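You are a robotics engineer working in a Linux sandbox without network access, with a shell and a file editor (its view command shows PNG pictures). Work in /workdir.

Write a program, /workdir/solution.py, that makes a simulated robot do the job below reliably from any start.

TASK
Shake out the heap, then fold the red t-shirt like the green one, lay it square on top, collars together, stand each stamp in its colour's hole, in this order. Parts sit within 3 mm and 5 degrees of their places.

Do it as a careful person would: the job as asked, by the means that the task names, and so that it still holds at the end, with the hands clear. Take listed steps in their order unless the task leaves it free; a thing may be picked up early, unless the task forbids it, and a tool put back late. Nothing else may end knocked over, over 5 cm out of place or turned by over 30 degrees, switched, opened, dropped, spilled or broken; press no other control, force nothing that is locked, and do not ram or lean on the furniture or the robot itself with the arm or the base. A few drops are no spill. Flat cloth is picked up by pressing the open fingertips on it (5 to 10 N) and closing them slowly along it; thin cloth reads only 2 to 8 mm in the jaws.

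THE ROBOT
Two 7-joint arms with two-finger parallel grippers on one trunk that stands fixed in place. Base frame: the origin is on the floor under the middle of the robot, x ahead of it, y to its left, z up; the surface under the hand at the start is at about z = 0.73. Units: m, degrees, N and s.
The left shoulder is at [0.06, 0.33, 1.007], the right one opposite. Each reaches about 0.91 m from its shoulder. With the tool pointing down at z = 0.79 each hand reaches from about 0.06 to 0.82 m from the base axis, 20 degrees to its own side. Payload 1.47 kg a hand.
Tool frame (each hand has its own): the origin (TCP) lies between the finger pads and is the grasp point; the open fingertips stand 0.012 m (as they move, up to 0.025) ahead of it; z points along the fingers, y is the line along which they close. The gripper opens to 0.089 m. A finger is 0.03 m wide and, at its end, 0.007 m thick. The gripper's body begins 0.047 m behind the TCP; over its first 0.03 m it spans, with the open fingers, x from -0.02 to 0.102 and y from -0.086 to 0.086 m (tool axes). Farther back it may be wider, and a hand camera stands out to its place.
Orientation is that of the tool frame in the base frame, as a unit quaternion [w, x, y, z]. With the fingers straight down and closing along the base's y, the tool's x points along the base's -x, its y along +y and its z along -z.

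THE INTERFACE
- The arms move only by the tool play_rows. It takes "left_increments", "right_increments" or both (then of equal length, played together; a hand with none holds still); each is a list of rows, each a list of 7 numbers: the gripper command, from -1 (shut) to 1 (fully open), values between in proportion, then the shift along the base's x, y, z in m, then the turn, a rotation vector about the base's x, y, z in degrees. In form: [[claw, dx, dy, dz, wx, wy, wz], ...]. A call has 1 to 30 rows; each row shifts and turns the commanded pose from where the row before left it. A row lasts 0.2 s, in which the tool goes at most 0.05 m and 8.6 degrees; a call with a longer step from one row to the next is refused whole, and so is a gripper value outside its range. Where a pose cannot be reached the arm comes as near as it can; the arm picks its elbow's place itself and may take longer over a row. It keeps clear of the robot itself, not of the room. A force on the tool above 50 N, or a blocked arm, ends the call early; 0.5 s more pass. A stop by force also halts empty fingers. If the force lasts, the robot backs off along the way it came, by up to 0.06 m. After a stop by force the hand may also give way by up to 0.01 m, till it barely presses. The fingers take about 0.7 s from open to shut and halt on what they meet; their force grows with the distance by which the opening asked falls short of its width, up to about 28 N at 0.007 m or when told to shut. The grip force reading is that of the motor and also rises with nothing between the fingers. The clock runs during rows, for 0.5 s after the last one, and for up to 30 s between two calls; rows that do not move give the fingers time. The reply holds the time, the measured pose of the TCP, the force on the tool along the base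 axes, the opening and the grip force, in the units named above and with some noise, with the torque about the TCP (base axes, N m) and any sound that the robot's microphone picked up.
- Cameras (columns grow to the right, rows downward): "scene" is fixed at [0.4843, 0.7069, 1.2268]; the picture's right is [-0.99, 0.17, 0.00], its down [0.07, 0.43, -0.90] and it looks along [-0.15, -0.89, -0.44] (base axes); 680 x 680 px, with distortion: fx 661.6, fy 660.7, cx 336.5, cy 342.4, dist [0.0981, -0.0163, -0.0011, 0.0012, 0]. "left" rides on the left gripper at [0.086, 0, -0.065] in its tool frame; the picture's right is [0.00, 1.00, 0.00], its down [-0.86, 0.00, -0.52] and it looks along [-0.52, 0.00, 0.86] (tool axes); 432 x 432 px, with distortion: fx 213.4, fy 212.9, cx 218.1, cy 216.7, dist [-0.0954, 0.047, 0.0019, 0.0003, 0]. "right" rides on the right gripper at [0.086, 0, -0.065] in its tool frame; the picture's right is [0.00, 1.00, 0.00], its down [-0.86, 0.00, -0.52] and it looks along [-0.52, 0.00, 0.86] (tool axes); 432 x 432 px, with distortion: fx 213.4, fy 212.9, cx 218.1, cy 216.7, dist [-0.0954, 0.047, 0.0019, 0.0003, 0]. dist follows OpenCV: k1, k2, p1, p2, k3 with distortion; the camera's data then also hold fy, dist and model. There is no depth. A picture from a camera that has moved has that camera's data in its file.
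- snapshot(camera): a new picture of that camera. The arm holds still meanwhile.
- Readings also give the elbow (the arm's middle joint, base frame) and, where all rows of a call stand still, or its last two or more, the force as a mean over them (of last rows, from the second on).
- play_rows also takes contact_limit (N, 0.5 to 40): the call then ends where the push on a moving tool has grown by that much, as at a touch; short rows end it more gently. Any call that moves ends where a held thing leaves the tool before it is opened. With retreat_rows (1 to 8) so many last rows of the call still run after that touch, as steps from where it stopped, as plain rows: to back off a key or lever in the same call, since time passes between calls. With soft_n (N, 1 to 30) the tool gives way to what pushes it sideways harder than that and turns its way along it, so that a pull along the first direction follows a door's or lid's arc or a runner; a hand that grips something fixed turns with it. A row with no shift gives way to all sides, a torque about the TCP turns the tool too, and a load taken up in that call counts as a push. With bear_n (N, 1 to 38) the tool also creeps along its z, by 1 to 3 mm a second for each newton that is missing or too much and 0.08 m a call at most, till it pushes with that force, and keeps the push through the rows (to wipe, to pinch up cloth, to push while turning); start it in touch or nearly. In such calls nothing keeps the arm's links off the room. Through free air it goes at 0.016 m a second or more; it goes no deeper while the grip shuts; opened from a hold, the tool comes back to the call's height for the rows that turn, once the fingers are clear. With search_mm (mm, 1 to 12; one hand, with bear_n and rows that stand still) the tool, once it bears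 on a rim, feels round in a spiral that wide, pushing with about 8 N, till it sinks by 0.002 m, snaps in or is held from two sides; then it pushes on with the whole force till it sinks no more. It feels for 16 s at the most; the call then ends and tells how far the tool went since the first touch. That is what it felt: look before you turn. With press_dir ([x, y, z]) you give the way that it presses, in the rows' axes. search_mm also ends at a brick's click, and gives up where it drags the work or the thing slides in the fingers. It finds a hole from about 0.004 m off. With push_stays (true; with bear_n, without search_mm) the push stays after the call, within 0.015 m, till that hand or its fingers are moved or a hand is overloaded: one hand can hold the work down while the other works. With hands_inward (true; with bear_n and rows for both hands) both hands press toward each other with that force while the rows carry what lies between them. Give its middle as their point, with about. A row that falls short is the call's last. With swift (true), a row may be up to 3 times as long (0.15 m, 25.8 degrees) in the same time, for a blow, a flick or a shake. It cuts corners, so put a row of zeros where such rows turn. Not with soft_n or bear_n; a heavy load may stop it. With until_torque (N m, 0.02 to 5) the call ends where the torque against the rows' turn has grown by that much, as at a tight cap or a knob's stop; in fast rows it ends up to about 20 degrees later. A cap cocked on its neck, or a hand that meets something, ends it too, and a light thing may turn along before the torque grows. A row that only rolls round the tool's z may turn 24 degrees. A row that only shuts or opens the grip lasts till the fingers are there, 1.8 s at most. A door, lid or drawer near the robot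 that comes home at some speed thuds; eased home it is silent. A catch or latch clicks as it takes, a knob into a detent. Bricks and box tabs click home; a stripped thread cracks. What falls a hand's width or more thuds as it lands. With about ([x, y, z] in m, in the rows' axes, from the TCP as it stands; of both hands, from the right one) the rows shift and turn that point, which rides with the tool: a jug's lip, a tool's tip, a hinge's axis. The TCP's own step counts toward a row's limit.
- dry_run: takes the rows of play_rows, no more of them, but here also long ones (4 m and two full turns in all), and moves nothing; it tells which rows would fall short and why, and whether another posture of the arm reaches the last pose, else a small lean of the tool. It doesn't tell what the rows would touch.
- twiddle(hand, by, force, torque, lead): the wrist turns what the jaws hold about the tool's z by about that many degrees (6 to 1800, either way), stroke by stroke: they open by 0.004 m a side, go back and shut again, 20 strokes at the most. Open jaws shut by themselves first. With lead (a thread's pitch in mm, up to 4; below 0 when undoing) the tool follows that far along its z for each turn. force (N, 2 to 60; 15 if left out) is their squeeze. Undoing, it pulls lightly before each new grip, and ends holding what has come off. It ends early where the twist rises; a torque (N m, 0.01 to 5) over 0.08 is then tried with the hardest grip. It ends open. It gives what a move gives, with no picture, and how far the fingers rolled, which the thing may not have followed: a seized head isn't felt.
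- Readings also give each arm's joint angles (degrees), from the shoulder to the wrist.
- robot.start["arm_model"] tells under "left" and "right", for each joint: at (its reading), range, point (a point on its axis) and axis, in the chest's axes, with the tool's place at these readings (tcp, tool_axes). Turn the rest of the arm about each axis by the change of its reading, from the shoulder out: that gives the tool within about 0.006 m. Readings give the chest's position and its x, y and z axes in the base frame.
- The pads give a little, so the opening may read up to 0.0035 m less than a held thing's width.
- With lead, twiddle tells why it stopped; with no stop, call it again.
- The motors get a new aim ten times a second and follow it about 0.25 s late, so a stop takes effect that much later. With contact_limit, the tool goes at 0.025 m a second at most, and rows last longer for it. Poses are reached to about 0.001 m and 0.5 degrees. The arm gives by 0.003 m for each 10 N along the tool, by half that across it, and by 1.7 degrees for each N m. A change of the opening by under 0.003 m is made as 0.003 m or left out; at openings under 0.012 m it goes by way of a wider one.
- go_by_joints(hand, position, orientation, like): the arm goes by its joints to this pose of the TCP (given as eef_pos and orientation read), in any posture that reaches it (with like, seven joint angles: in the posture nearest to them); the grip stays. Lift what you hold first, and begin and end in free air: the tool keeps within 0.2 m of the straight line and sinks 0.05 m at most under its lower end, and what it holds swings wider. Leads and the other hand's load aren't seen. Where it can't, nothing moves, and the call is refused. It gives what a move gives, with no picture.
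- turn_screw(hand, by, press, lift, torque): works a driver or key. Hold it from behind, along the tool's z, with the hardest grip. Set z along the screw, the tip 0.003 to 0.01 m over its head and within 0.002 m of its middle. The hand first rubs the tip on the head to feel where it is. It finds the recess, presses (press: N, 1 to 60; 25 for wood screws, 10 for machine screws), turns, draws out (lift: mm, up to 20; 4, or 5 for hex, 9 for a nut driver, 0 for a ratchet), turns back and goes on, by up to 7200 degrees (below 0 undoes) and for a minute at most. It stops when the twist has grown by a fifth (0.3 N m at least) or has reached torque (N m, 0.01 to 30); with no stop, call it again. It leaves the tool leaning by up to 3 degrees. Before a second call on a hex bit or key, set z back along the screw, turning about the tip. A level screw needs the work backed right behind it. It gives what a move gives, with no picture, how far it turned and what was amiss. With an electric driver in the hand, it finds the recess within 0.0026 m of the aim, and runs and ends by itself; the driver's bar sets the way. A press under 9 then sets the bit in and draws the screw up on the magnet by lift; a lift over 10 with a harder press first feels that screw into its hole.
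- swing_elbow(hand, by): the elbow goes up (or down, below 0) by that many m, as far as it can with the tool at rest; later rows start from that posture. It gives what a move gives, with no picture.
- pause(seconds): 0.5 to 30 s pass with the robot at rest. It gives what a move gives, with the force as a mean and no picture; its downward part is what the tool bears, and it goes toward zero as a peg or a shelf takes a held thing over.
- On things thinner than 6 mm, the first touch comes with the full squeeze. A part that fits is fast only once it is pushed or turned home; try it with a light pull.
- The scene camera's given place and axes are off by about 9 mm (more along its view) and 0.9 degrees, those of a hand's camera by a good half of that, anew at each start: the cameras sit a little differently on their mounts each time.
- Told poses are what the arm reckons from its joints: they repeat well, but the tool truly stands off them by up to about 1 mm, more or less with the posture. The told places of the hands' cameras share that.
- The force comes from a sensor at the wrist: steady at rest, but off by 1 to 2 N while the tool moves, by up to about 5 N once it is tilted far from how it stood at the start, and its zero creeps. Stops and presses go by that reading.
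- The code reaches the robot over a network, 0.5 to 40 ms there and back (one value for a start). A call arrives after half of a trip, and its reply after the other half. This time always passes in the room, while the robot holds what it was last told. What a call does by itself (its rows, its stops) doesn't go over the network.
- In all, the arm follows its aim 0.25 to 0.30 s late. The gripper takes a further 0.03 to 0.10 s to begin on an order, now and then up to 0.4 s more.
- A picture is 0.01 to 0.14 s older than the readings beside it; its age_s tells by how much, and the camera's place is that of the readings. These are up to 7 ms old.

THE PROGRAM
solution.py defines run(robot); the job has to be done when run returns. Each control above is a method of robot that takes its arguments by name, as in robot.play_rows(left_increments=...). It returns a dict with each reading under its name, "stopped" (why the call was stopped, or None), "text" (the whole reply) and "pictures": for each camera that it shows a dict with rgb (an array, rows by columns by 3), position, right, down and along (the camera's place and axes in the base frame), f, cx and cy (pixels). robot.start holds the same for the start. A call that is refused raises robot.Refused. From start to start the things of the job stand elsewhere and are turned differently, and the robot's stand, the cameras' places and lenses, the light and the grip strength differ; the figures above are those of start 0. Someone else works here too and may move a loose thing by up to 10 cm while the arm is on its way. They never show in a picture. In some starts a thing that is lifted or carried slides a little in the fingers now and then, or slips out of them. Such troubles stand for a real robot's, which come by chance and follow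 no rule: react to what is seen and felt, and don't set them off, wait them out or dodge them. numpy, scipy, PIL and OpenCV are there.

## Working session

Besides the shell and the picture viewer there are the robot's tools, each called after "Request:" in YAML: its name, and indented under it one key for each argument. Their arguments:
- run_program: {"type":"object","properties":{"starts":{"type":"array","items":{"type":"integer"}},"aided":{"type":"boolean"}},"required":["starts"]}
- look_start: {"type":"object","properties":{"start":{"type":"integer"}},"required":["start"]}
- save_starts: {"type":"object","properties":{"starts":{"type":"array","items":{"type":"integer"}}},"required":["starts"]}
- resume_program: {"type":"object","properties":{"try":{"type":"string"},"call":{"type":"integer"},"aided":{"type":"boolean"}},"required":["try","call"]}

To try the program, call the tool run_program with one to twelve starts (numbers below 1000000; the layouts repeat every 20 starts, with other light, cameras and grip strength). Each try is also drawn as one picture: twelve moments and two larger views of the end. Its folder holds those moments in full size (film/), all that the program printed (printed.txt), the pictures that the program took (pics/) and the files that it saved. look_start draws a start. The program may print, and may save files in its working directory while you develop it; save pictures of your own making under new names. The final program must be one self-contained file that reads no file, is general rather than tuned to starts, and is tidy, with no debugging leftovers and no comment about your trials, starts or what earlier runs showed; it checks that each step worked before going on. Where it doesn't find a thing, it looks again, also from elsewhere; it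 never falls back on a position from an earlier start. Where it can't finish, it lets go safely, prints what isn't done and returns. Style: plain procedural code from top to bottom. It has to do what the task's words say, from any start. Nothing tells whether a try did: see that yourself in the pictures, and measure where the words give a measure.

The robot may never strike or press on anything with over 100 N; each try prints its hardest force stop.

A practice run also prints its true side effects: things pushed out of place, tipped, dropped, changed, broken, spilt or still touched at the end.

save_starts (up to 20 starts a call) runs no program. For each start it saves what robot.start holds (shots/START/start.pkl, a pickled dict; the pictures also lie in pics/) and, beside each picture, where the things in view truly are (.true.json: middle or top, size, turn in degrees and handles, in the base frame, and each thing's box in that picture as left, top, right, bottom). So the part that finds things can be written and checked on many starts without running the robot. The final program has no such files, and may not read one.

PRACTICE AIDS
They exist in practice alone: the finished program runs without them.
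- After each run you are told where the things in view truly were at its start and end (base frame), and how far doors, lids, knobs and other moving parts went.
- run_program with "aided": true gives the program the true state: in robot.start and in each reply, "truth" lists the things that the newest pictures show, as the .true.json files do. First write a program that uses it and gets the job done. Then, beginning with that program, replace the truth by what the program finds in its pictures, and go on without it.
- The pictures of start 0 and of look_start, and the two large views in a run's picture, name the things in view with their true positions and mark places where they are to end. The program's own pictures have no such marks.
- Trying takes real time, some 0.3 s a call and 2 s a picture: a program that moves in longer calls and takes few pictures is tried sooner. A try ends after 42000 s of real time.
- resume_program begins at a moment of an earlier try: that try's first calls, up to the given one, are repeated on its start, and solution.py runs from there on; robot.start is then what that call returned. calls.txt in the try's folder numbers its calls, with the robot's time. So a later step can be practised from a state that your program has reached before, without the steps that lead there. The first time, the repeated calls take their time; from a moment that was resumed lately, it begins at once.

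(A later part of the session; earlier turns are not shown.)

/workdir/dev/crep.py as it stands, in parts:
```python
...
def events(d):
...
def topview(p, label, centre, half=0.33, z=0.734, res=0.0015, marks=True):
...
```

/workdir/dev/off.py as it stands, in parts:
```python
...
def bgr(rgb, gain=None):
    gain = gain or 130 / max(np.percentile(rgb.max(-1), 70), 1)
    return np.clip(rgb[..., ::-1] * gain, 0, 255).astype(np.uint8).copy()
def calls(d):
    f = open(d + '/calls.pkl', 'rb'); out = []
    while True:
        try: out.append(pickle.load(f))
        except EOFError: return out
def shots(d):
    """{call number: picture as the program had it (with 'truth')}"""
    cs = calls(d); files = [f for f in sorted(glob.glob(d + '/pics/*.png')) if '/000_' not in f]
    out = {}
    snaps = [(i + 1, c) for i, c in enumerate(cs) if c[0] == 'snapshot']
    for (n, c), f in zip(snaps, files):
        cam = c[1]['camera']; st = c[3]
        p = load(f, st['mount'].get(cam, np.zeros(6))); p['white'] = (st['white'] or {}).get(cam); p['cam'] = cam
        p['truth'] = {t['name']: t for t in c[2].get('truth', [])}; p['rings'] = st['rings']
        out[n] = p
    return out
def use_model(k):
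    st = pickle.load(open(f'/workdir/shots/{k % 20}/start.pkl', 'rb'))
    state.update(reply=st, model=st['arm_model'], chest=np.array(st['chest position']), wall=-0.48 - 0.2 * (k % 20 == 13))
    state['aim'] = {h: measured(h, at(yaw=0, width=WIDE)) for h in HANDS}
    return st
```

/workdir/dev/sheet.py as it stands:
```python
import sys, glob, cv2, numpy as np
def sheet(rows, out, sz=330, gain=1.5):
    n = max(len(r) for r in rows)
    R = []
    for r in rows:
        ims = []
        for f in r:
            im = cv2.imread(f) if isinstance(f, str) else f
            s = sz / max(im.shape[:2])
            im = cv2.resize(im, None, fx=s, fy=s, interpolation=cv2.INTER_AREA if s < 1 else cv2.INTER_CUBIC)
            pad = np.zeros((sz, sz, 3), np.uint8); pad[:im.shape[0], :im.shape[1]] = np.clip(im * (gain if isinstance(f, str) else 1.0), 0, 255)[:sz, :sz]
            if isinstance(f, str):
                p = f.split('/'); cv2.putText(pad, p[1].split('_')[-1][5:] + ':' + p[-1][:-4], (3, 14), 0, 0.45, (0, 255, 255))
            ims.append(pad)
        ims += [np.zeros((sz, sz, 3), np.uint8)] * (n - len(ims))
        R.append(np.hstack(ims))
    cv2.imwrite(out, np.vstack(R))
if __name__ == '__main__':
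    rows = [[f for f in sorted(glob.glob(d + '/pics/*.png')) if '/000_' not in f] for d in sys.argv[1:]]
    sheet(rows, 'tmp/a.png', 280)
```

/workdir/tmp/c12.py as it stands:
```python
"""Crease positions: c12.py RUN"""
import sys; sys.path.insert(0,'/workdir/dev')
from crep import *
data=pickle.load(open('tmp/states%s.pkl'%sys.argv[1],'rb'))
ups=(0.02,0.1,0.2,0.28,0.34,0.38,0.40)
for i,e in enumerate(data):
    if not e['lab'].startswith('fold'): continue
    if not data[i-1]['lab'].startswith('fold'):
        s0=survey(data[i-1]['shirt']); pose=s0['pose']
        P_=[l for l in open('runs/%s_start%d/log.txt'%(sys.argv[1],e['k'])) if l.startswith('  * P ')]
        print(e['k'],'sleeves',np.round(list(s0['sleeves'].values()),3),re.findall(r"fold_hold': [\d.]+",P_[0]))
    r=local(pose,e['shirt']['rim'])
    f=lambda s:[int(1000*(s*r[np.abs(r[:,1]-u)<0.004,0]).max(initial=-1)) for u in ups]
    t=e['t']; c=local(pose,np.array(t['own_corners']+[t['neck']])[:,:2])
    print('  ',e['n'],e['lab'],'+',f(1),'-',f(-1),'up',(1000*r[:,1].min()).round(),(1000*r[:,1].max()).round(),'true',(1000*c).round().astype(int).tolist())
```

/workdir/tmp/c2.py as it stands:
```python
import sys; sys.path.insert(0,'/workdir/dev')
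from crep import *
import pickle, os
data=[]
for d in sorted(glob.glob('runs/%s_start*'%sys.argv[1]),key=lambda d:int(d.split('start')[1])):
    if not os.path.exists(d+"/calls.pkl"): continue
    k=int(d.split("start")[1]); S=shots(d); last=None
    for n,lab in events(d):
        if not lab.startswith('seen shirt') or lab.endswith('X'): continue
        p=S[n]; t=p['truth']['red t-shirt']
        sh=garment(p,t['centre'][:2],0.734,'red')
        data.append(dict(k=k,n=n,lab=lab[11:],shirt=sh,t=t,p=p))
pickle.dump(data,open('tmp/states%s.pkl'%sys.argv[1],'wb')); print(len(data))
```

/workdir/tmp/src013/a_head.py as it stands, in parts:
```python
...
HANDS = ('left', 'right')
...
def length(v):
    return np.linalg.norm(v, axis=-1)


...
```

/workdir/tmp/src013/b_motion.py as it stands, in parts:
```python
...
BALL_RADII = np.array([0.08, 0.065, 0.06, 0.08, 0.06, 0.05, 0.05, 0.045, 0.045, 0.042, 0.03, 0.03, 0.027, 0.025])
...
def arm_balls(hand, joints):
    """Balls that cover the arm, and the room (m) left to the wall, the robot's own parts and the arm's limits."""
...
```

View /workdir/tmp/a.png

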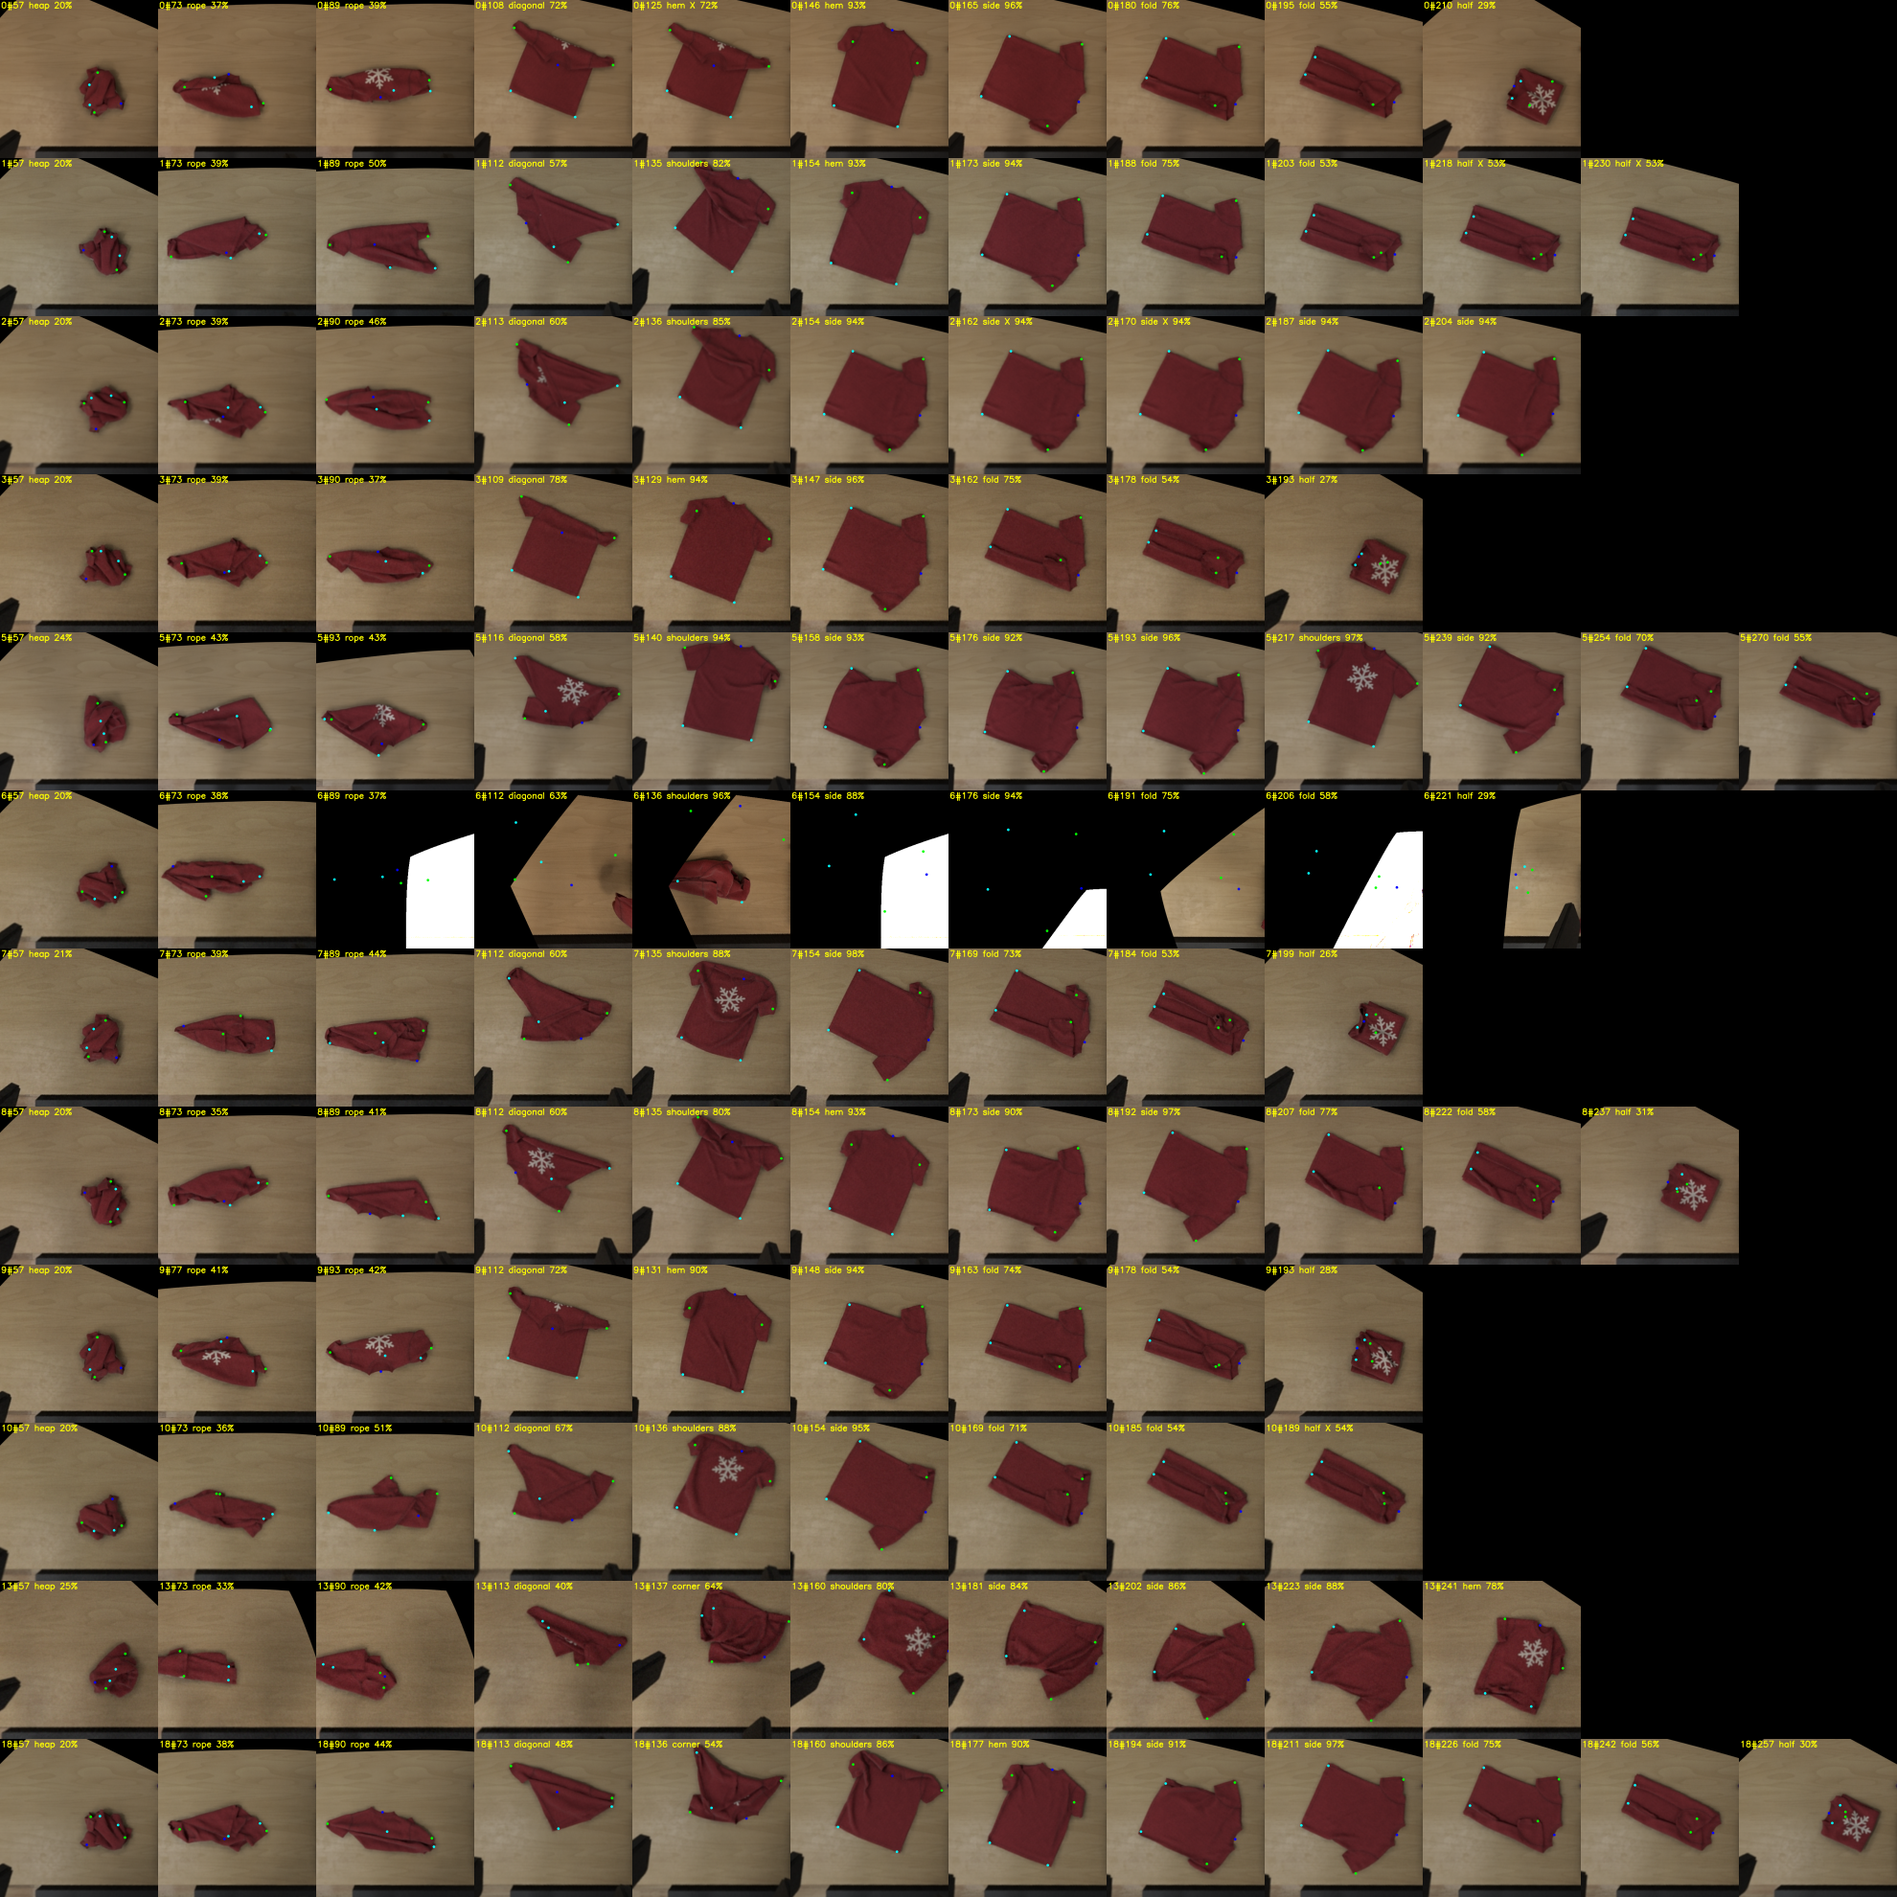

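```bash
cd /workdir; ls runs/013_start6/pics | sed -n '1p;200,204p;$p'; sed -i "s|files = \[f for f in sorted(glob.glob(d + '/pics/\*.png'))|files = [f for f in sorted(glob.glob(d + '/pics/*.png'), key=lambda f: int(os.path.basename(f).split('_')[0]))|" dev/off.py; python3 tmp/c2.py 013; for k in 0 1 2 3 5 6 7 8 9 10 13 18; do echo "== $k $(grep -h '\* P ' runs/013_start$k/log.txt | grep -o "'bite': [0-9.]*\|'way': '.'\|'calm': ." | tr '\n' ' ')"; grep -h "   > \|STEP.*False\|STEP.*None\|REFUSED\|CRASH" runs/013_start$k/log.txt | grep -v "changed by as much" | cut -c1-190 | head -8; done
```

```text
000_left.json
275_scene.png
280_right.json
280_right.png
284_right.json
284_right.png
994_right.png
117
== 0 'bite': 0.036 'way': 'F' 'calm': 0 
  * STEP hem False 0
  * STEP side None -1
   > left hand out of reach, approached as far as the arm can: row 12 (row 12: joint 6, 7 at its end (1 is at the shoulder); short by 0.029 m and 3.0 degrees)
   > the right tool went since the first touch: [0.0011, 0.0064, 0.0]
   > the right tool went since the first touch: [0.0006, 0.0013, -0.0173]
   > stopped in row 6 (right hand): it sank and bears again, or is held from two sides; the commanded pose is now the measured one
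== 1 'bite': 0.036 'way': 'C' 'calm': 0 
   > stopped in row 5 (left hand): the held thing left the tool; the commanded pose is now the measured one
  * STEP half False
   > stops so far: 1, the hardest at 58 N
   > stopped in row 4 (left hand): the force on the tool passed its limit at 58 N (the readings are from after the stop) (hand on the other arm); the commanded pose is now the measured one
   > stops so far: 1, the hardest at 58 N
   > stops so far: 1, the hardest at 58 N
  * STEP half False
   > stops so far: 1, the hardest at 58 N
== 2 'bite': 0.036 'way': 'F' 'calm': 1 
   > the right forearm leant on something, up to 17 N
   > stops so far: 1
   > stopped in row 11 (right hand): the arm was blocked (forearm on something outside); the commanded pose is now the measured one
   > the right forearm leant on something, up to 16 N
   > stops so far: 1
   > the right forearm leant on something, up to 13 N
   > stops so far: 1
   > the right forearm leant on something, up to 16 N
== 3 'bite': 0.036 'way': 'C' 'calm': 1 
== 5 'bite': 0.036 'way': 'F' 'calm': 2 
  * STEP side None -1
  * STEP hem None 0
   > stops so far: 1, the hardest at 61 N
   > stopped in row 5 (left hand): the force on the tool passed its limit at 61 N (the readings are from after the stop) (hand on the other arm); the commanded pose is now the measured one
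   > stops so far: 1, the hardest at 61 N
   > stops so far: 1, the hardest at 61 N
   > stops so far: 1, the hardest at 61 N
   > stops so far: 1, the hardest at 61 N
== 6 'bite': 0.036 'way': 'C' 'calm': 2 
== 7 'bite': 0.046 'way': 'F' 'calm': 0 
  * STEP side None -1
   > the right tool went since the first touch: [0.0024, -0.0052, -0.0065]
   > stopped in row 6 (right hand): it sank and bears again, or is held from two sides; the commanded pose is now the measured one
   > the right tool went since the first touch: [-0.0028, 0.0036, -0.0142]
   > stopped in row 6 (right hand): it sank and bears again, or is held from two sides; the commanded pose is now the measured one
== 8 'bite': 0.046 'way': 'C' 'calm': 0 
   > stopped in row 13 (right hand): the held thing left the tool; the commanded pose is now the measured one
== 9 'bite': 0.046 'way': 'F' 'calm': 1 
  * STEP side None -1
   > stopped in row 22 (right hand): the held thing left the tool; the commanded pose is now the measured one
== 10 'bite': 0.046 'way': 'C' 'calm': 1 
  * STEP side None -1
  * STEP half None
== 13 'bite': 0.046 'way': 'F' 'calm': 2 
== 18 'bite': 0.046 'way': 'C' 'calm': 2 
   > the right tool went since the first touch: [0.0004, 0.0067, -0.0001]
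```

```bash
cd /workdir; cat > tmp/c16.py <<'EOF'
"""Strip, packet and pile for lanes: c16.py RUN size lanes"""
import sys; sys.path.insert(0,'/workdir/dev')
from crep import *
run=sys.argv[1]; size=int(sys.argv[2]); rows=[[],[],[]]
for k in sys.argv[3:]:
    d=f'runs/{run}_start{k}'; S=shots(d); ev=events(d)
    for row,start in zip(rows,('seen shirt fold','seen shirt half','seen red')):
        m=[n for n,lab in ev if lab.startswith(start)]
        if not m: row.append(np.zeros((9,9,3),np.uint8)); continue
        m=m[-1]; c=np.array(S[m]['truth']['red t-shirt']['centre'][:2]); red='red' in start
        if red: c=np.array(S[m]['truth']['folded green t-shirt']['centre'][:2])
        row.append(topview(S[m],f'{k}#{m}',c,0.25 if 'fold' in start else 0.18,0.766 if red else 0.742,0.001 if 'fold' in start else 0.0008)[0])
sheet(rows,'tmp/a.png',size)
EOF
python3 tmp/c16.py 013 280 0 6 8 3 7 9 18
```

```text
(no output)
```

View /workdir/tmp/a.png

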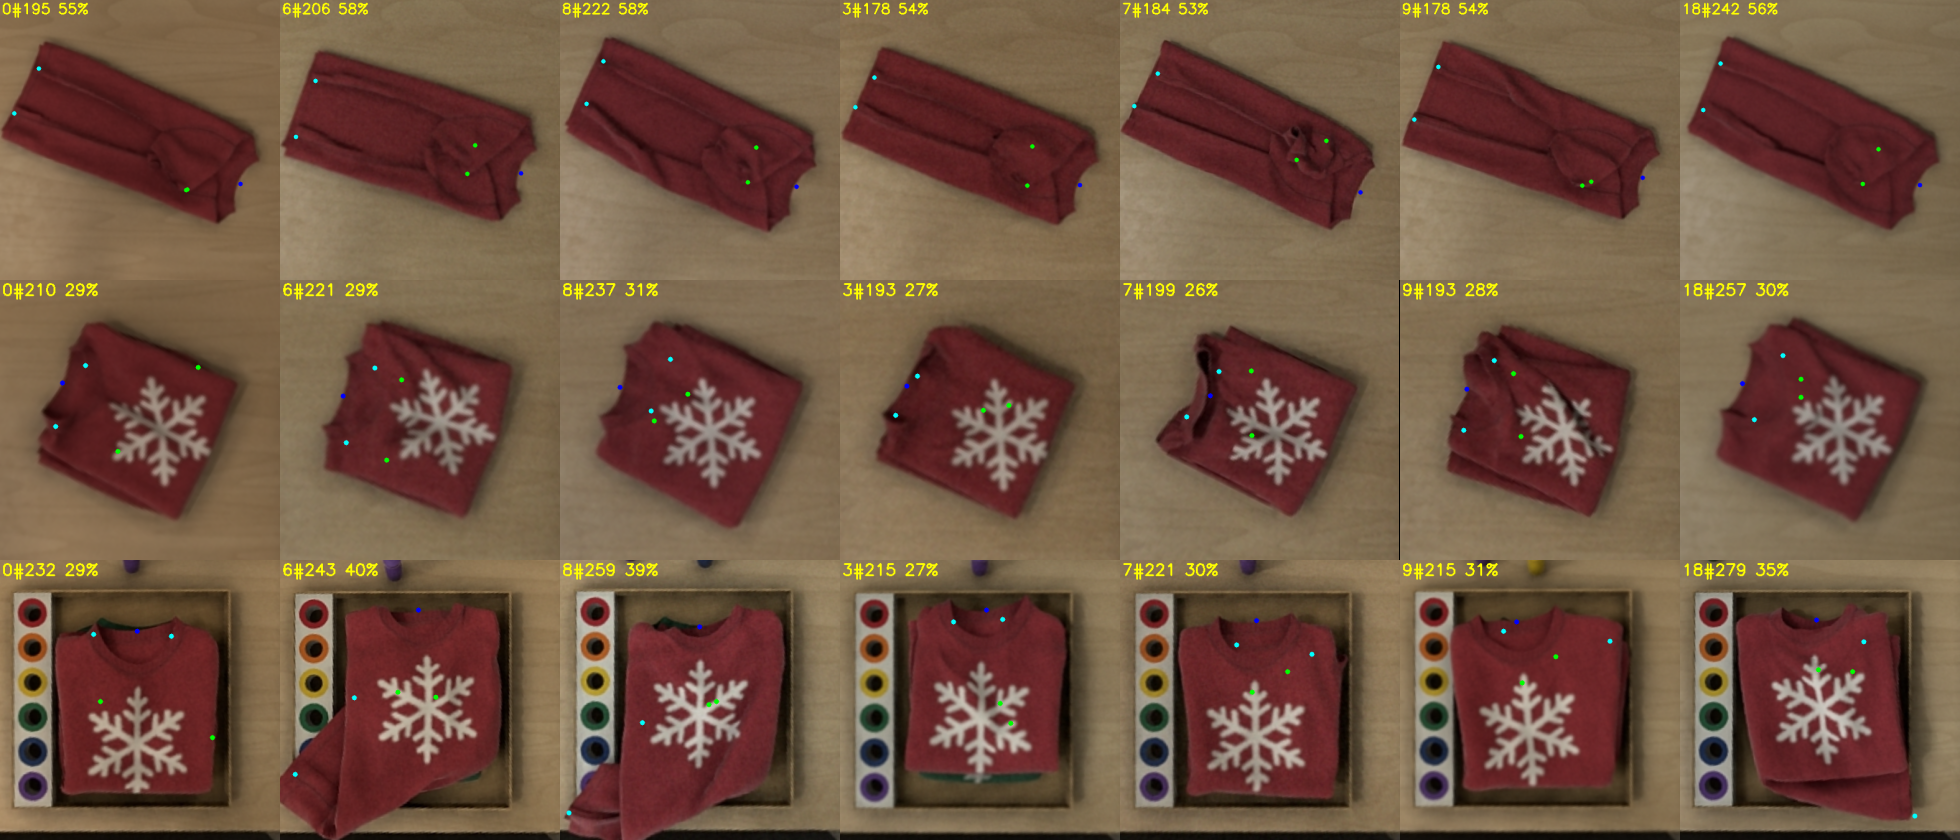

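```bash
cd /workdir; for k in 0 1 3 5 6 7 8 9 10 18; do echo "== $k"; grep -h "FOLDED -1\|FOLDED 0\|LAID\|HALF" runs/013_start$k/log.txt | sed 's/array//g; s/  */ /g' | cut -c1-200; done; python3 tmp/c12.py 013 2>&1 | tail -1
```

```text
== 0
 * FOLDED -1 True [ 0.5428 0.4311 -113.2809] (([ 0.4684, 0.23 , -114.0343]), ([0.1984, 0.4456])) [0.1925 0.197 0.1901 0.187 0.1836 0.1746]
 * HALF [ 0.3822 0.0245 -114.0343] [ 0.0839 -0.0201 -0.0839 -0.0271] 0.4456 0.1824
 * FOLDED 0 True (([ 0.4121, 0.1234, -113.5523]), ([0.2083, 0.2195])) [0.1988 0.198 0.2025 0.2059 0.2069 0.199 ] 1431
 * LAID True (([ 0.3583, -0.2642, 0.6987]), ([0.2125, 0.2283]))
== 1
 * FOLDED -1 True [ 0.5433 0.4282 -110.4527] (([ 0.4844, 0.23 , -110.5561]), ([0.1891, 0.4405])) [0.1831 0.1875 0.188 0.1868 0.1816 0.1798]
 * HALF [ 0.4083 0.0233 -110.5561] [ 0.0857 -0.0178 -0.0857 -0.0222] 0.4405 0.187
 * FOLDED 0 False (([ 0.4794, 0.2224, 249.9439]), ([0.1892, 0.4406])) [0.1837 0.188 0.188 0.1868 0.181 0.1729] 0
 * HALF [ 0.4065 0.0145 249.9439] [ 0.0866 -0.0211 -0.0866 -0.0248] 0.4406 0.1791
 * FOLDED 0 False (([ 0.4737, 0.2159, 251.5647]), ([0.191, 0.437])) [0.1834 0.1897 0.1897 0.1878 0.1828 0.1771] 0
== 3
 * FOLDED -1 True [ 0.5522 0.4226 -112.7451] (([ 0.4858, 0.2258, -112.751 ]), ([0.1911, 0.4462])) [0.1812 0.1857 0.1894 0.1888 0.1857 0.1802]
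 * HALF [ 0.3979 0.0207 -112.751 ] [ 0.0847 -0.0242 -0.0847 -0.0236] 0.4462 0.1832
 * FOLDED 0 True (([ 0.4363, 0.1157, -113.2861]), ([0.2049, 0.2151])) [0.1917 0.2027 0.2019 0.197 0.1946 0.1928] 1503
 * LAID True (([ 0.3873, -0.2778, -1.4502]), ([0.2082, 0.23 ]))
== 5
 * FOLDED -1 True [ 0.6502 0.3977 -115.8701] (([ 0.5678, 0.2044, 245.8545]), ([0.1987, 0.4438])) [0.1935 0.1915 0.1962 0.1962 0.1925 0.1828]
 * HALF [ 0.4847 -0.0015 245.8545] [ 0.0834 -0.0188 -0.0834 -0.0279] 0.4438 0.1526
 * FOLDED 0 True (([ 0.5288, 0.2068, -80.5377]), ([0.2262, 0.094 ])) [0.0569 0.075 0.0855 0.1519 0.1723 0.1805] 0
== 6
 * FOLDED -1 True [ 0.5302 0.419 -107.9946] (([ 0.474 , 0.2201, 252.3499]), ([0.2081, 0.4407])) [0.1998 0.2038 0.2068 0.2031 0.2044 0.1999]
 * HALF [ 0.4059 0.0106 252.3499] [ 0.0965 -0.0272 -0.0965 -0.0277] 0.4407 0.1814
 * FOLDED 0 True (([ 0.4406, 0.1118, -109.4401]), ([0.2117, 0.22 ])) [0.1992 0.2061 0.2068 0.21 0.2107 0.2088] 1402
 * LAID True (([ 0.3354, -0.2502, 157.4569]), ([0.2477, 0.3559]))
== 7
 * FOLDED -1 True [ 0.6128 0.3868 -117.1093] (([ 0.5284, 0.1997, 244.9831]), ([0.1874, 0.442 ])) [0.1843 0.1845 0.1834 0.1791 0.1809 0.1701]
 * HALF [ 0.4273 0.0031 244.9831] [ 0.0796 -0.0224 -0.0796 -0.0216] 0.442 0.1528
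 * FOLDED 0 True (([ 0.4891, 0.1208, 245.4099]), ([0.1937, 0.2174])) [0.1629 0.1862 0.187 0.189 0.1898 0.1898] 1305
 * LAID True (([ 0.3591, -0.2688, -1.6135]), ([0.2203, 0.2376]))
== 8
 * FOLDED -1 True [ 0.5944 0.4138 -116.0793] (([ 0.5041, 0.2209, -116.1226]), ([0.2076, 0.4425])) [0.1906 0.1977 0.2013 0.2049 0.2013 0.195 ]
 * HALF [ 0.4101 0.0206 -116.1226] [ 0.0948 -0.0244 -0.0948 -0.0283] 0.4425 0.168
 * FOLDED 0 True (([ 0.4681, 0.1398, -118.2016]), ([0.2135, 0.2409])) [0.1486 0.2075 0.2095 0.212 0.2113 0.2121] 1465
 * LAID True (([ 0.3289, -0.2555, 160.9744]), ([0.228 , 0.3564]))
== 9
 * FOLDED -1 True [ 0.5359 0.4182 -111.4033] (([ 0.4727, 0.2183, -112.0113]), ([0.2048, 0.4404])) [0.2035 0.1983 0.1928 0.1857 0.1771 0.1712]
 * HALF [ 0.3954 0.012 -112.0113] [ 0.0824 -0.0177 -0.0824 -0.0261] 0.4404 0.1706
 * FOLDED 0 True (([ 0.4339, 0.1189, 252.1811]), ([0.205 , 0.2271])) [0.1854 0.2043 0.2024 0.2031 0.2012 0.1961] 1122
 * LAID True (([ 0.3693, -0.2689, 2.1211]), ([0.2317, 0.2361]))
== 10
 * FOLDED -1 True [ 0.6347 0.3958 -118.12 ] (([ 0.55 , 0.2067, 242.049 ]), ([0.1886, 0.4443])) [0.1834 0.1871 0.1869 0.1862 0.1841 0.1654]
 * HALF [ 0.4443 0.0113 242.049 ] [ 0.0716 -0.0213 -0.0716 -0.0158] 0.4443 0.1529
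 * FOLDED 0 None (([ 0.5496, 0.2065, 242.0205]), ([0.189 , 0.4451])) [0.1834 0.1871 0.1869 0.1853 0.1825 0.1638] 0
== 18
 * FOLDED -1 True [ 0.5914 0.4157 -114.9856] (([ 0.5118, 0.2151, -115.3197]), ([0.2009, 0.4449])) [0.1879 0.1933 0.1986 0.196 0.196 0.1888]
 * HALF [ 0.4144 0.015 -115.3197] [ 0.0913 -0.0246 -0.0913 -0.0269] 0.4449 0.1672
 * FOLDED 0 True (([ 0.4717, 0.1263, 245.7723]), ([0.209 , 0.2296])) [0.187 0.2087 0.2061 0.2041 0.2033 0.2006] 1402
 * LAID True (([ 0.3473, -0.2721, -176.0995]), ([0.214 , 0.2823]))
   242 fold + [86, 93, 92, 90, 92, 91, 88] - [101, 103, 105, 105, 104, 98, 96] up -17.0 428.0 true [[39, 6], [-49, -2], [35, 320], [-33, 318], [-8, 413]]
```

```bash
cd /workdir; sed -n '/^#203 /,/^#226 /p' runs/013_start1/log.txt | grep -v "TRUE\|stops so far\|look" | sed 's/array//g; s/  */ /g' | cut -c1-290; echo; grep -B12 "passed its limit" runs/013_start5/log.txt | grep -v "TRUE\|stops so far\|look" | sed 's/array//g; s/  */ /g' | cut -c1-290
```

```text
#203 SNAP left
#204 play_rows n=6 t=380.4 dt=2.6 real=1 | l [0.4401 0.4 1.1007] w=0.0888 F=[-0.4, -0.1, -0.1] J=[-9, -17, -1, 113, 0, 85, -25]
 * SEEN shirt
 * FOLDED -1 True [ 0.5433 0.4282 -110.4527] (([ 0.4844, 0.23 , -110.5561]), ([0.1891, 0.4405])) [0.1831 0.1875 0.188 0.1868 0.1816 0.1798]
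 * HALF [ 0.4083 0.0233 -110.5561] [ 0.0857 -0.0178 -0.0857 -0.0222] 0.4405 0.187
 * option 0.0033 0.0426 {'left': (([ 0.348 , 0.0692, 0.755 , -216.5561, -0. , 0. , 0.036 ]), ([-10., -17., -0., 113., -0., 85., -47.])), 'right': (([ 0.489 , 0.0198, 0.7578, -36.5561, -22.4917, 16.677 , 0.036 ]), ([ 95., 20., -103., 93., 19., 91., -151.]))}
 * option -0.04 0.0145 {'left': (([ 0.4856, 0.0223, 0.755 , -200.5561, -0. , 0. , 0.036 ]), ([-10., -17., -0., 113., -0., 85., -31.])), 'right': (([ 0.348 , 0.0692, 0.755 , -200.5561, -0. , 0. , 0.036 ]), ([ 95., 20., -103., 93., 19., 91., 13.]))}
#205 go_by_joints n=0 t=386.0 dt=5.6 real=3 | l [0.44 0.4002 1.0996] w=0.0888 F=[-0.5, 0.1, 0.2] J=[-10, -17, -1, 113, 0, 84, -47]
#206 go_by_joints n=0 t=388.3 dt=2.3 real=2 | r [ 0.5199 -0.27 1.1198] w=0.0888 F=[0.0, 0.1, 0.1] J=[96, 18, -102, 93, 18, 91, -150]
#207 play_rows n=11 t=391.0 dt=2.7 real=2 | l [0.3472 0.0689 0.8443] w=0.0361 F=[-0.4, 0.1, 0.2] J=[7, -5, 36, 144, 5, 40, 2] | r [0.4893 0.0199 0.8459] w=0.0356 F=[-0.3, 0.7, 0.1] J=[68, 45, -53, 91, 57, 86, -143]
#208 SNAP left
 * differ left 0.0237
#209 SNAP right
 * differ right 0.0888
#210 play_rows n=4 t=392.6 dt=1.6 real=7 | l [0.3496 0.0685 0.7584] w=0.0364 F=[-1.4, 1.1, 6.0] J=[8, 12, 32, 146, -16, 25, 17] | r [0.4908 0.0205 0.7611] w=0.0361 F=[-0.2, 0.6, 6.9] J=[65, 53, -48, 92, 63, 79, -149]
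#211 play_rows n=5 t=394.4 dt=1.8 real=21 | l [0.3479 0.0692 0.7672] w=0.0 F=[-0.5, 0.1, -0.2] J=[8, 10, 33, 146, -13, 26, 15] | r [0.4891 0.0197 0.7697] w=0.0028 F=[-0.2, 0.7, 0.2] J=[66, 52, -48, 93, 62, 79, -148]
 > stopped in row 5 (left hand): the held thing left the tool; the commanded pose is now the measured one
#212 play_rows n=3 t=395.9 dt=1.5 real=14 | l [0.3479 0.0693 0.7672] w=0.04 F=[-0.4, -0.2, -0.4] J=[8, 10, 33, 146, -13, 26, 15]
#213 play_rows n=11 t=398.7 dt=2.8 real=25 | l [0.4395 0.4012 1.1003] w=0.0885 F=[-0.3, 0.1, -0.1] J=[-9, -17, -1, 113, 0, 85, -47]
#214 play_rows n=3 t=400.2 dt=1.5 real=9 | r [0.4892 0.0198 0.7698] w=0.0395 F=[-0.1, 0.5, 0.0] J=[66, 52, -48, 93, 62, 79, -148]
#215 play_rows n=11 t=403.0 dt=2.8 real=4 | r [ 0.5195 -0.2701 1.1204] w=0.0885 F=[0.0, 0.1, -0.2] J=[98, 15, -102, 93, 14, 90, -148]
 * STEP half False
#216 go_by_joints n=0 t=404.3 dt=1.3 real=1 | l [0.4399 0.3996 1.1004] w=0.0885 F=[-0.5, 0.2, 0.2] J=[-12, -17, 1, 113, 0, 85, -26]
#217 play_rows n=7 t=406.2 dt=1.9 real=1 | l [0.4028 0.2392 1.2257] w=0.0885 F=[-0.4, 0.1, -0.2] J=[-6, -30, 12, 105, 8, 90, -8]
#218 SNAP left
#219 play_rows n=6 t=408.0 dt=1.8 real=1 | l [0.44 0.3998 1.1002] w=0.0885 F=[-0.7, -0.2, 0.4] J=[-11, -17, 0, 113, 0, 85, -25]
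 * SEEN shirt
 * FOLDED 0 False (([ 0.4794, 0.2224, 249.9439]), ([0.1892, 0.4406])) [0.1837 0.188 0.188 0.1868 0.181 0.1729] 0
 * HALF [ 0.4065 0.0145 249.9439] [ 0.0866 -0.0211 -0.0866 -0.0248] 0.4406 0.1791
 * option -0.0056 0.0408 {'left': (([ 0.346 , 0.0633, 0.755 , 143.9439, -0. , 0. , 0.036 ]), ([-10., -17., -0., 113., -0., 85., -47.])), 'right': (([ 0.4846, 0.017 , 0.7572, 323.9439, -11.3182, 8.2401, 0.036 ]), ([ 95., 20., -103., 93., 19., 91., -152.]))}
 * option -0.041 0.0129 {'left': (([ 0.4855, 0.0163, 0.755 , 159.9439, -0. , 0. , 0.036 ]), ([-10., -17., -0., 113., -0., 85., -31.])), 'right': (([ 0.346 , 0.0633, 0.755 , 159.9439, -0. , 0. , 0.036 ]), ([ 95., 20., -103., 93., 19., 91., 12.]))}
#220 go_by_joints n=0 t=412.6 dt=4.6 real=2 | l [0.4397 0.3999 1.0997] w=0.0885 F=[-0.6, 0.0, 0.2] J=[-8, -18, -2, 113, -1, 84, -46]
#221 go_by_joints n=0 t=413.4 dt=0.8 real=1 | r [ 0.5194 -0.2702 1.1201] w=0.0885 F=[0.1, 0.2, 0.1] J=[96, 18, -102, 93, 17, 91, -151]
#222 play_rows n=12 t=416.3 dt=2.9 real=2 | l [0.3558 0.0865 0.8389] w=0.0356 F=[2.2, 43.0, 0.6] J=[6, -7, 33, 148, 12, 35, -1] | r [ 0.4912 -0.0071 0.8426] w=0.0361 F=[-3.0, -42.8, -0.1] J=[79, 39, -59, 104, 54, 70, -148]
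#223 SNAP left
 * differ left 0.0118
#224 SNAP right
 * differ right 0.0828
#225 play_rows n=4 t=418.2 dt=1.9 real=9 | l [0.356 0.0832 0.7587] w=0.0361 F=[-0.5, -0.3, 2.5] J=[1, 10, 35, 150, -4, 18, 13] | r [ 0.4924 -0.0061 0.7605] w=0.0361 F=[-0.5, 0.6, 2.3] J=[73, 46, -50, 105, 62, 64, -155]
 > stopped in row 4 (left hand): the force on the tool passed its limit at 58 N (the readings are from after the stop) (hand on the other arm); the commanded pose is now the measured one
#226 play_rows n=3 t=419.3 dt=1.1 real=13 | l [0.3558 0.0842 0.7584] w=0.0403 F=[-0.3, 1.2, 3.3] J=[3, 10, 34, 150, -7, 19, 15] | r [ 0.4929 -0.0082 0.7604] w=0.04 F=[-0.7, -1.2, -0.6] J=[74, 47, -51, 105, 61, 64, -153]

#275 SNAP left
 * differ left 0.0473
#276 SNAP right
 * differ right 0.0769
#277 play_rows n=4 t=534.2 dt=1.7 real=5 | l [0.4317 0.0467 0.7583] w=0.0363 F=[0.2, -0.4, 4.1] J=[17, 19, 16, 140, -23, 8, 15] | r [ 0.5629 -0. 0.7577] w=0.0369 F=[-0.2, -0.1, 4.4] J=[74, 57, -54, 92, 53, 59, 28]
#278 play_rows n=5 t=535.8 dt=1.6 real=13 | l [0.4307 0.0476 0.7685] w=0.0025 F=[0.5, -0.4, 0.0] J=[16, 17, 18, 141, -22, 10, 13] | r [ 0.5617 -0.0009 0.7667] w=0.0037 F=[-0.1, 0.0, 0.1] J=[75, 56, -55, 92, 52, 60, 28]
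#279 play_rows n=15 t=539.4 dt=3.6 real=28 | l [0.4931 0.1982 0.7808] w=0.0025 F=[-16.5, -13.2, -1.4] J=[8, 12, 9, 144, 12, 10, -40] | r [0.63 0.1539 0.7873] w=0.0037 F=[16.6, 12.0, 1.5] J=[65, 71, -52, 56, 56, 59, 45]
 * PEEK held
#280 SNAP scene
#281 play_rows n=4 t=541.4 dt=2.0 real=16 | l [0.5023 0.2201 0.7801] w=0.0285 F=[-18.5, -14.4, -1.1] J=[5, 12, 9, 144, 14, 11, -45] | r [0.6376 0.1731 0.7865] w=0.0276 F=[18.7, 13.8, 0.6] J=[59, 76, -51, 42, 54, 64, 52]
#282 play_rows n=14 t=542.8 dt=1.4 real=9 | l [0.4962 0.2132 0.8774] w=0.0437 F=[2.7, 4.7, 2.4] J=[4, -4, 11, 141, 1, 30, -36] | r [0.6271 0.1303 0.8722] w=0.0428 F=[3.9, -2.0, 1.0] J=[64, 66, -57, 51, 49, 73, 52]
 > stopped in row 5 (left hand): the force on the tool passed its limit at 61 N (the readings are from after the stop) (hand on the other arm); the commanded pose is now the measured one
```

```bash
cd /workdir; cat > tmp/c17.py <<'EOF'
"""Model clearance between the arms at the actual readings."""
import sys; sys.path.insert(0,'/workdir/dev')
from crep import *
rows=[]
for run in sys.argv[1:]:
  for d in sorted(glob.glob('runs/%s_start*'%run)):
    if not os.path.exists(d+'/calls.pkl'): continue
    k=int(d.split('start')[1]); use_model(k)
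    for n,(name,kw,r,st) in enumerate(calls(d)):
        if 'left_joint angles' not in r: continue
        B={h:arm_balls(h,np.array([r[h+'_joint angles']],float))[0][0] for h in HANDS}
        D=length(B['left'][:,None]-B['right'][None])-BALL_RADII-BALL_RADII[:,None]
        F=np.array(r['left_force']); G=np.array(r['right_force'])
        i,j=np.unravel_index(D.argmin(),D.shape)
        if D.min()<0.016 or min(length(F[:2]),length(G[:2]))>6: rows.append((D.min(),run,k,n+1,i,j,length(F[:2]),length(G[:2]),r['left_joint angles'],r['right_joint angles']))
for r in sorted(rows)[:60]: print('%.3f %s %d#%d balls %d %d F %.1f %.1f'%r[:8],np.round(r[8]).astype(int).tolist(),np.round(r[9]).astype(int).tolist())
print([ '%.3f %s %d#%d %d %d F %.1f'%r[:7] for r in sorted(rows)[60:] if r[6]>6])
EOF
python3 tmp/c17.py 012 013
```

```text
-0.016 013 1#226 balls 12 12 F 1.2 1.4 [3, 10, 34, 150, -7, 19, 15] [74, 47, -51, 105, 61, 64, -153]
-0.015 013 1#222 balls 12 12 F 43.1 42.9 [6, -7, 33, 148, 12, 35, -1] [79, 39, -59, 104, 54, 70, -148]
-0.014 013 1#225 balls 12 12 F 0.6 0.8 [1, 10, 35, 150, -4, 18, 13] [73, 46, -50, 105, 62, 64, -155]
-0.012 012 15#236 balls 12 6 F 0.6 0.4 [-21, -29, 74, 158, 81, 18, -55] [87, 53, -59, 103, 54, 58, 34]
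-0.012 012 15#237 balls 12 6 F 0.5 0.5 [-21, -29, 74, 158, 81, 18, -55] [87, 53, -59, 103, 54, 58, 34]
-0.009 012 15#251 balls 12 6 F 0.7 0.5 [10, -14, 43, 163, 41, 0, -22] [94, 61, -69, 104, 65, 65, 28]
-0.008 012 15#252 balls 12 6 F 0.6 0.4 [10, -13, 43, 163, 41, 0, -22] [93, 61, -69, 104, 65, 65, 28]
-0.005 013 9#187 balls 12 12 F 0.3 0.3 [0, 1, 22, 152, -1, 27, -8] [59, 71, -52, 54, 73, 91, -128]
-0.004 013 9#185 balls 12 12 F 1.6 1.1 [8, 12, 33, 146, -17, 25, 26] [72, 56, -56, 96, 69, 82, -150]
-0.004 013 9#186 balls 12 12 F 0.4 0.9 [7, 10, 34, 146, -14, 26, 24] [73, 54, -56, 97, 68, 83, -149]
-0.004 013 9#189 balls 12 12 F 0.4 0.6 [-2, 2, 20, 152, -1, 27, -12] [52, 77, -50, 37, 74, 92, -120]
-0.003 013 9#182 balls 12 12 F 0.4 0.7 [6, -5, 38, 144, 5, 40, 10] [76, 48, -62, 95, 63, 89, -145]
-0.000 012 20#187 balls 7 4 F 0.4 0.5 [12, 16, 25, 144, -48, 11, 52] [83, 54, -56, 100, 54, 57, 18]
0.001 012 20#184 balls 7 4 F 0.6 0.5 [3, -3, 41, 147, -4, 22, 18] [87, 47, -64, 99, 46, 64, 22]
0.001 012 20#188 balls 7 4 F 0.9 0.6 [9, 13, 29, 145, -42, 12, 48] [83, 53, -57, 101, 53, 57, 18]
0.004 013 1#211 balls 12 12 F 0.5 0.7 [8, 10, 33, 146, -13, 26, 15] [66, 52, -48, 93, 62, 79, -148]
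0.004 013 1#212 balls 12 12 F 0.4 0.7 [8, 10, 33, 146, -13, 26, 15] [66, 52, -48, 93, 62, 79, -148]
0.005 013 1#210 balls 12 12 F 1.8 0.6 [8, 12, 32, 146, -16, 25, 17] [65, 53, -48, 92, 63, 79, -149]
0.005 013 1#207 balls 12 12 F 0.4 0.8 [7, -5, 36, 144, 5, 40, 2] [68, 45, -53, 91, 57, 86, -143]
0.006 013 0#204 balls 5 6 F 0.4 0.5 [-79, 6, 105, 155, 124, 1, -139] [78, 67, -56, 67, 54, 72, 47]
0.008 012 18#196 balls 7 4 F 0.4 0.7 [9, 13, 29, 145, -44, 12, 51] [-97, -52, 123, 103, 52, 56, 16]
0.008 012 18#195 balls 7 4 F 0.7 0.4 [12, 16, 25, 144, -50, 11, 55] [-98, -53, 124, 102, 53, 56, 16]
0.008 013 5#281 balls 12 9 F 23.4 23.2 [5, 12, 9, 144, 14, 11, -45] [59, 76, -51, 42, 54, 64, 52]
0.009 012 18#205 balls 12 9 F 0.2 0.4 [32, 47, 23, 80, -6, 48, -56] [-100, -37, 99, 136, 51, 51, 53]
0.009 013 7#188 balls 12 9 F 5.9 6.6 [8, -6, 34, 151, 11, 19, -8] [90, 45, -66, 104, 48, 63, 31]
0.009 013 7#195 balls 12 9 F 7.9 8.2 [6, 5, 10, 152, 27, 10, -52] [63, 73, -51, 48, 52, 73, 52]
0.009 013 5#279 balls 12 9 F 21.1 20.5 [8, 12, 9, 144, 12, 10, -40] [65, 71, -52, 56, 56, 59, 45]
0.009 013 7#193 balls 12 9 F 7.9 8.5 [9, 5, 11, 153, 25, 9, -47] [69, 68, -52, 61, 53, 69, 47]
0.009 012 18#203 balls 12 9 F 0.1 0.5 [32, 44, 23, 87, -6, 44, -54] [-94, -36, 94, 141, 51, 50, 52]
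0.010 013 7#191 balls 12 9 F 4.7 4.4 [17, 12, 17, 150, -33, 3, 25] [85, 53, -57, 105, 56, 56, 27]
0.010 013 7#192 balls 12 9 F 4.6 5.4 [11, 10, 24, 151, -27, 5, 20] [86, 52, -58, 105, 54, 57, 28]
0.010 013 0#206 balls 5 6 F 0.8 0.4 [-79, 10, 100, 155, 116, 0, -137] [72, 71, -55, 55, 53, 75, 52]
0.011 013 0#202 balls 5 4 F 1.3 0.9 [-46, -31, 108, 154, 126, 18, -92] [94, 52, -60, 109, 57, 55, 30]
0.012 012 18#192 balls 7 4 F 0.1 0.2 [2, -3, 41, 147, -5, 22, 20] [-94, -45, 117, 102, 45, 63, 20]
0.012 013 0#203 balls 5 4 F 0.7 0.2 [-43, -28, 105, 155, 123, 16, -91] [95, 51, -61, 109, 56, 56, 30]
0.012 013 5#274 balls 12 9 F 0.5 0.4 [8, 4, 29, 140, -2, 23, -2] [77, 50, -60, 91, 47, 67, 31]
0.013 013 5#277 balls 12 9 F 0.4 0.2 [17, 19, 16, 140, -23, 8, 15] [74, 57, -54, 92, 53, 59, 28]
0.013 013 5#278 balls 12 9 F 0.6 0.1 [16, 17, 18, 141, -22, 10, 13] [75, 56, -55, 92, 52, 60, 28]
0.014 013 5#282 balls 12 9 F 5.4 4.4 [4, -4, 11, 141, 1, 30, -36] [64, 66, -57, 51, 49, 73, 52]
0.014 012 20#195 balls 12 9 F 0.9 0.1 [32, 43, 24, 88, -6, 44, -54] [84, 40, -86, 139, 54, 52, 50]
0.014 012 18#200 balls 12 9 F 0.4 0.9 [35, 11, 32, 104, 4, 56, -41] [-57, -64, 35, 147, 26, 98, 51]
0.014 012 20#197 balls 12 9 F 0.4 0.5 [31, 46, 23, 82, -6, 47, -55] [78, 41, -81, 134, 54, 54, 51]
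[]
```

```bash
cd /workdir; python3 - <<'EOF'
import sys; sys.path.insert(0,'/workdir/dev')
from crep import *
ims=[]
for k,n in ((5,280),(1,223),(1,224)):
    S=shots(f'runs/013_start{k}'); ims.append(bgr(S[n]['rgb']))
sheet([ims],'tmp/a.png',640)
EOF
```

```text
(no output)
```

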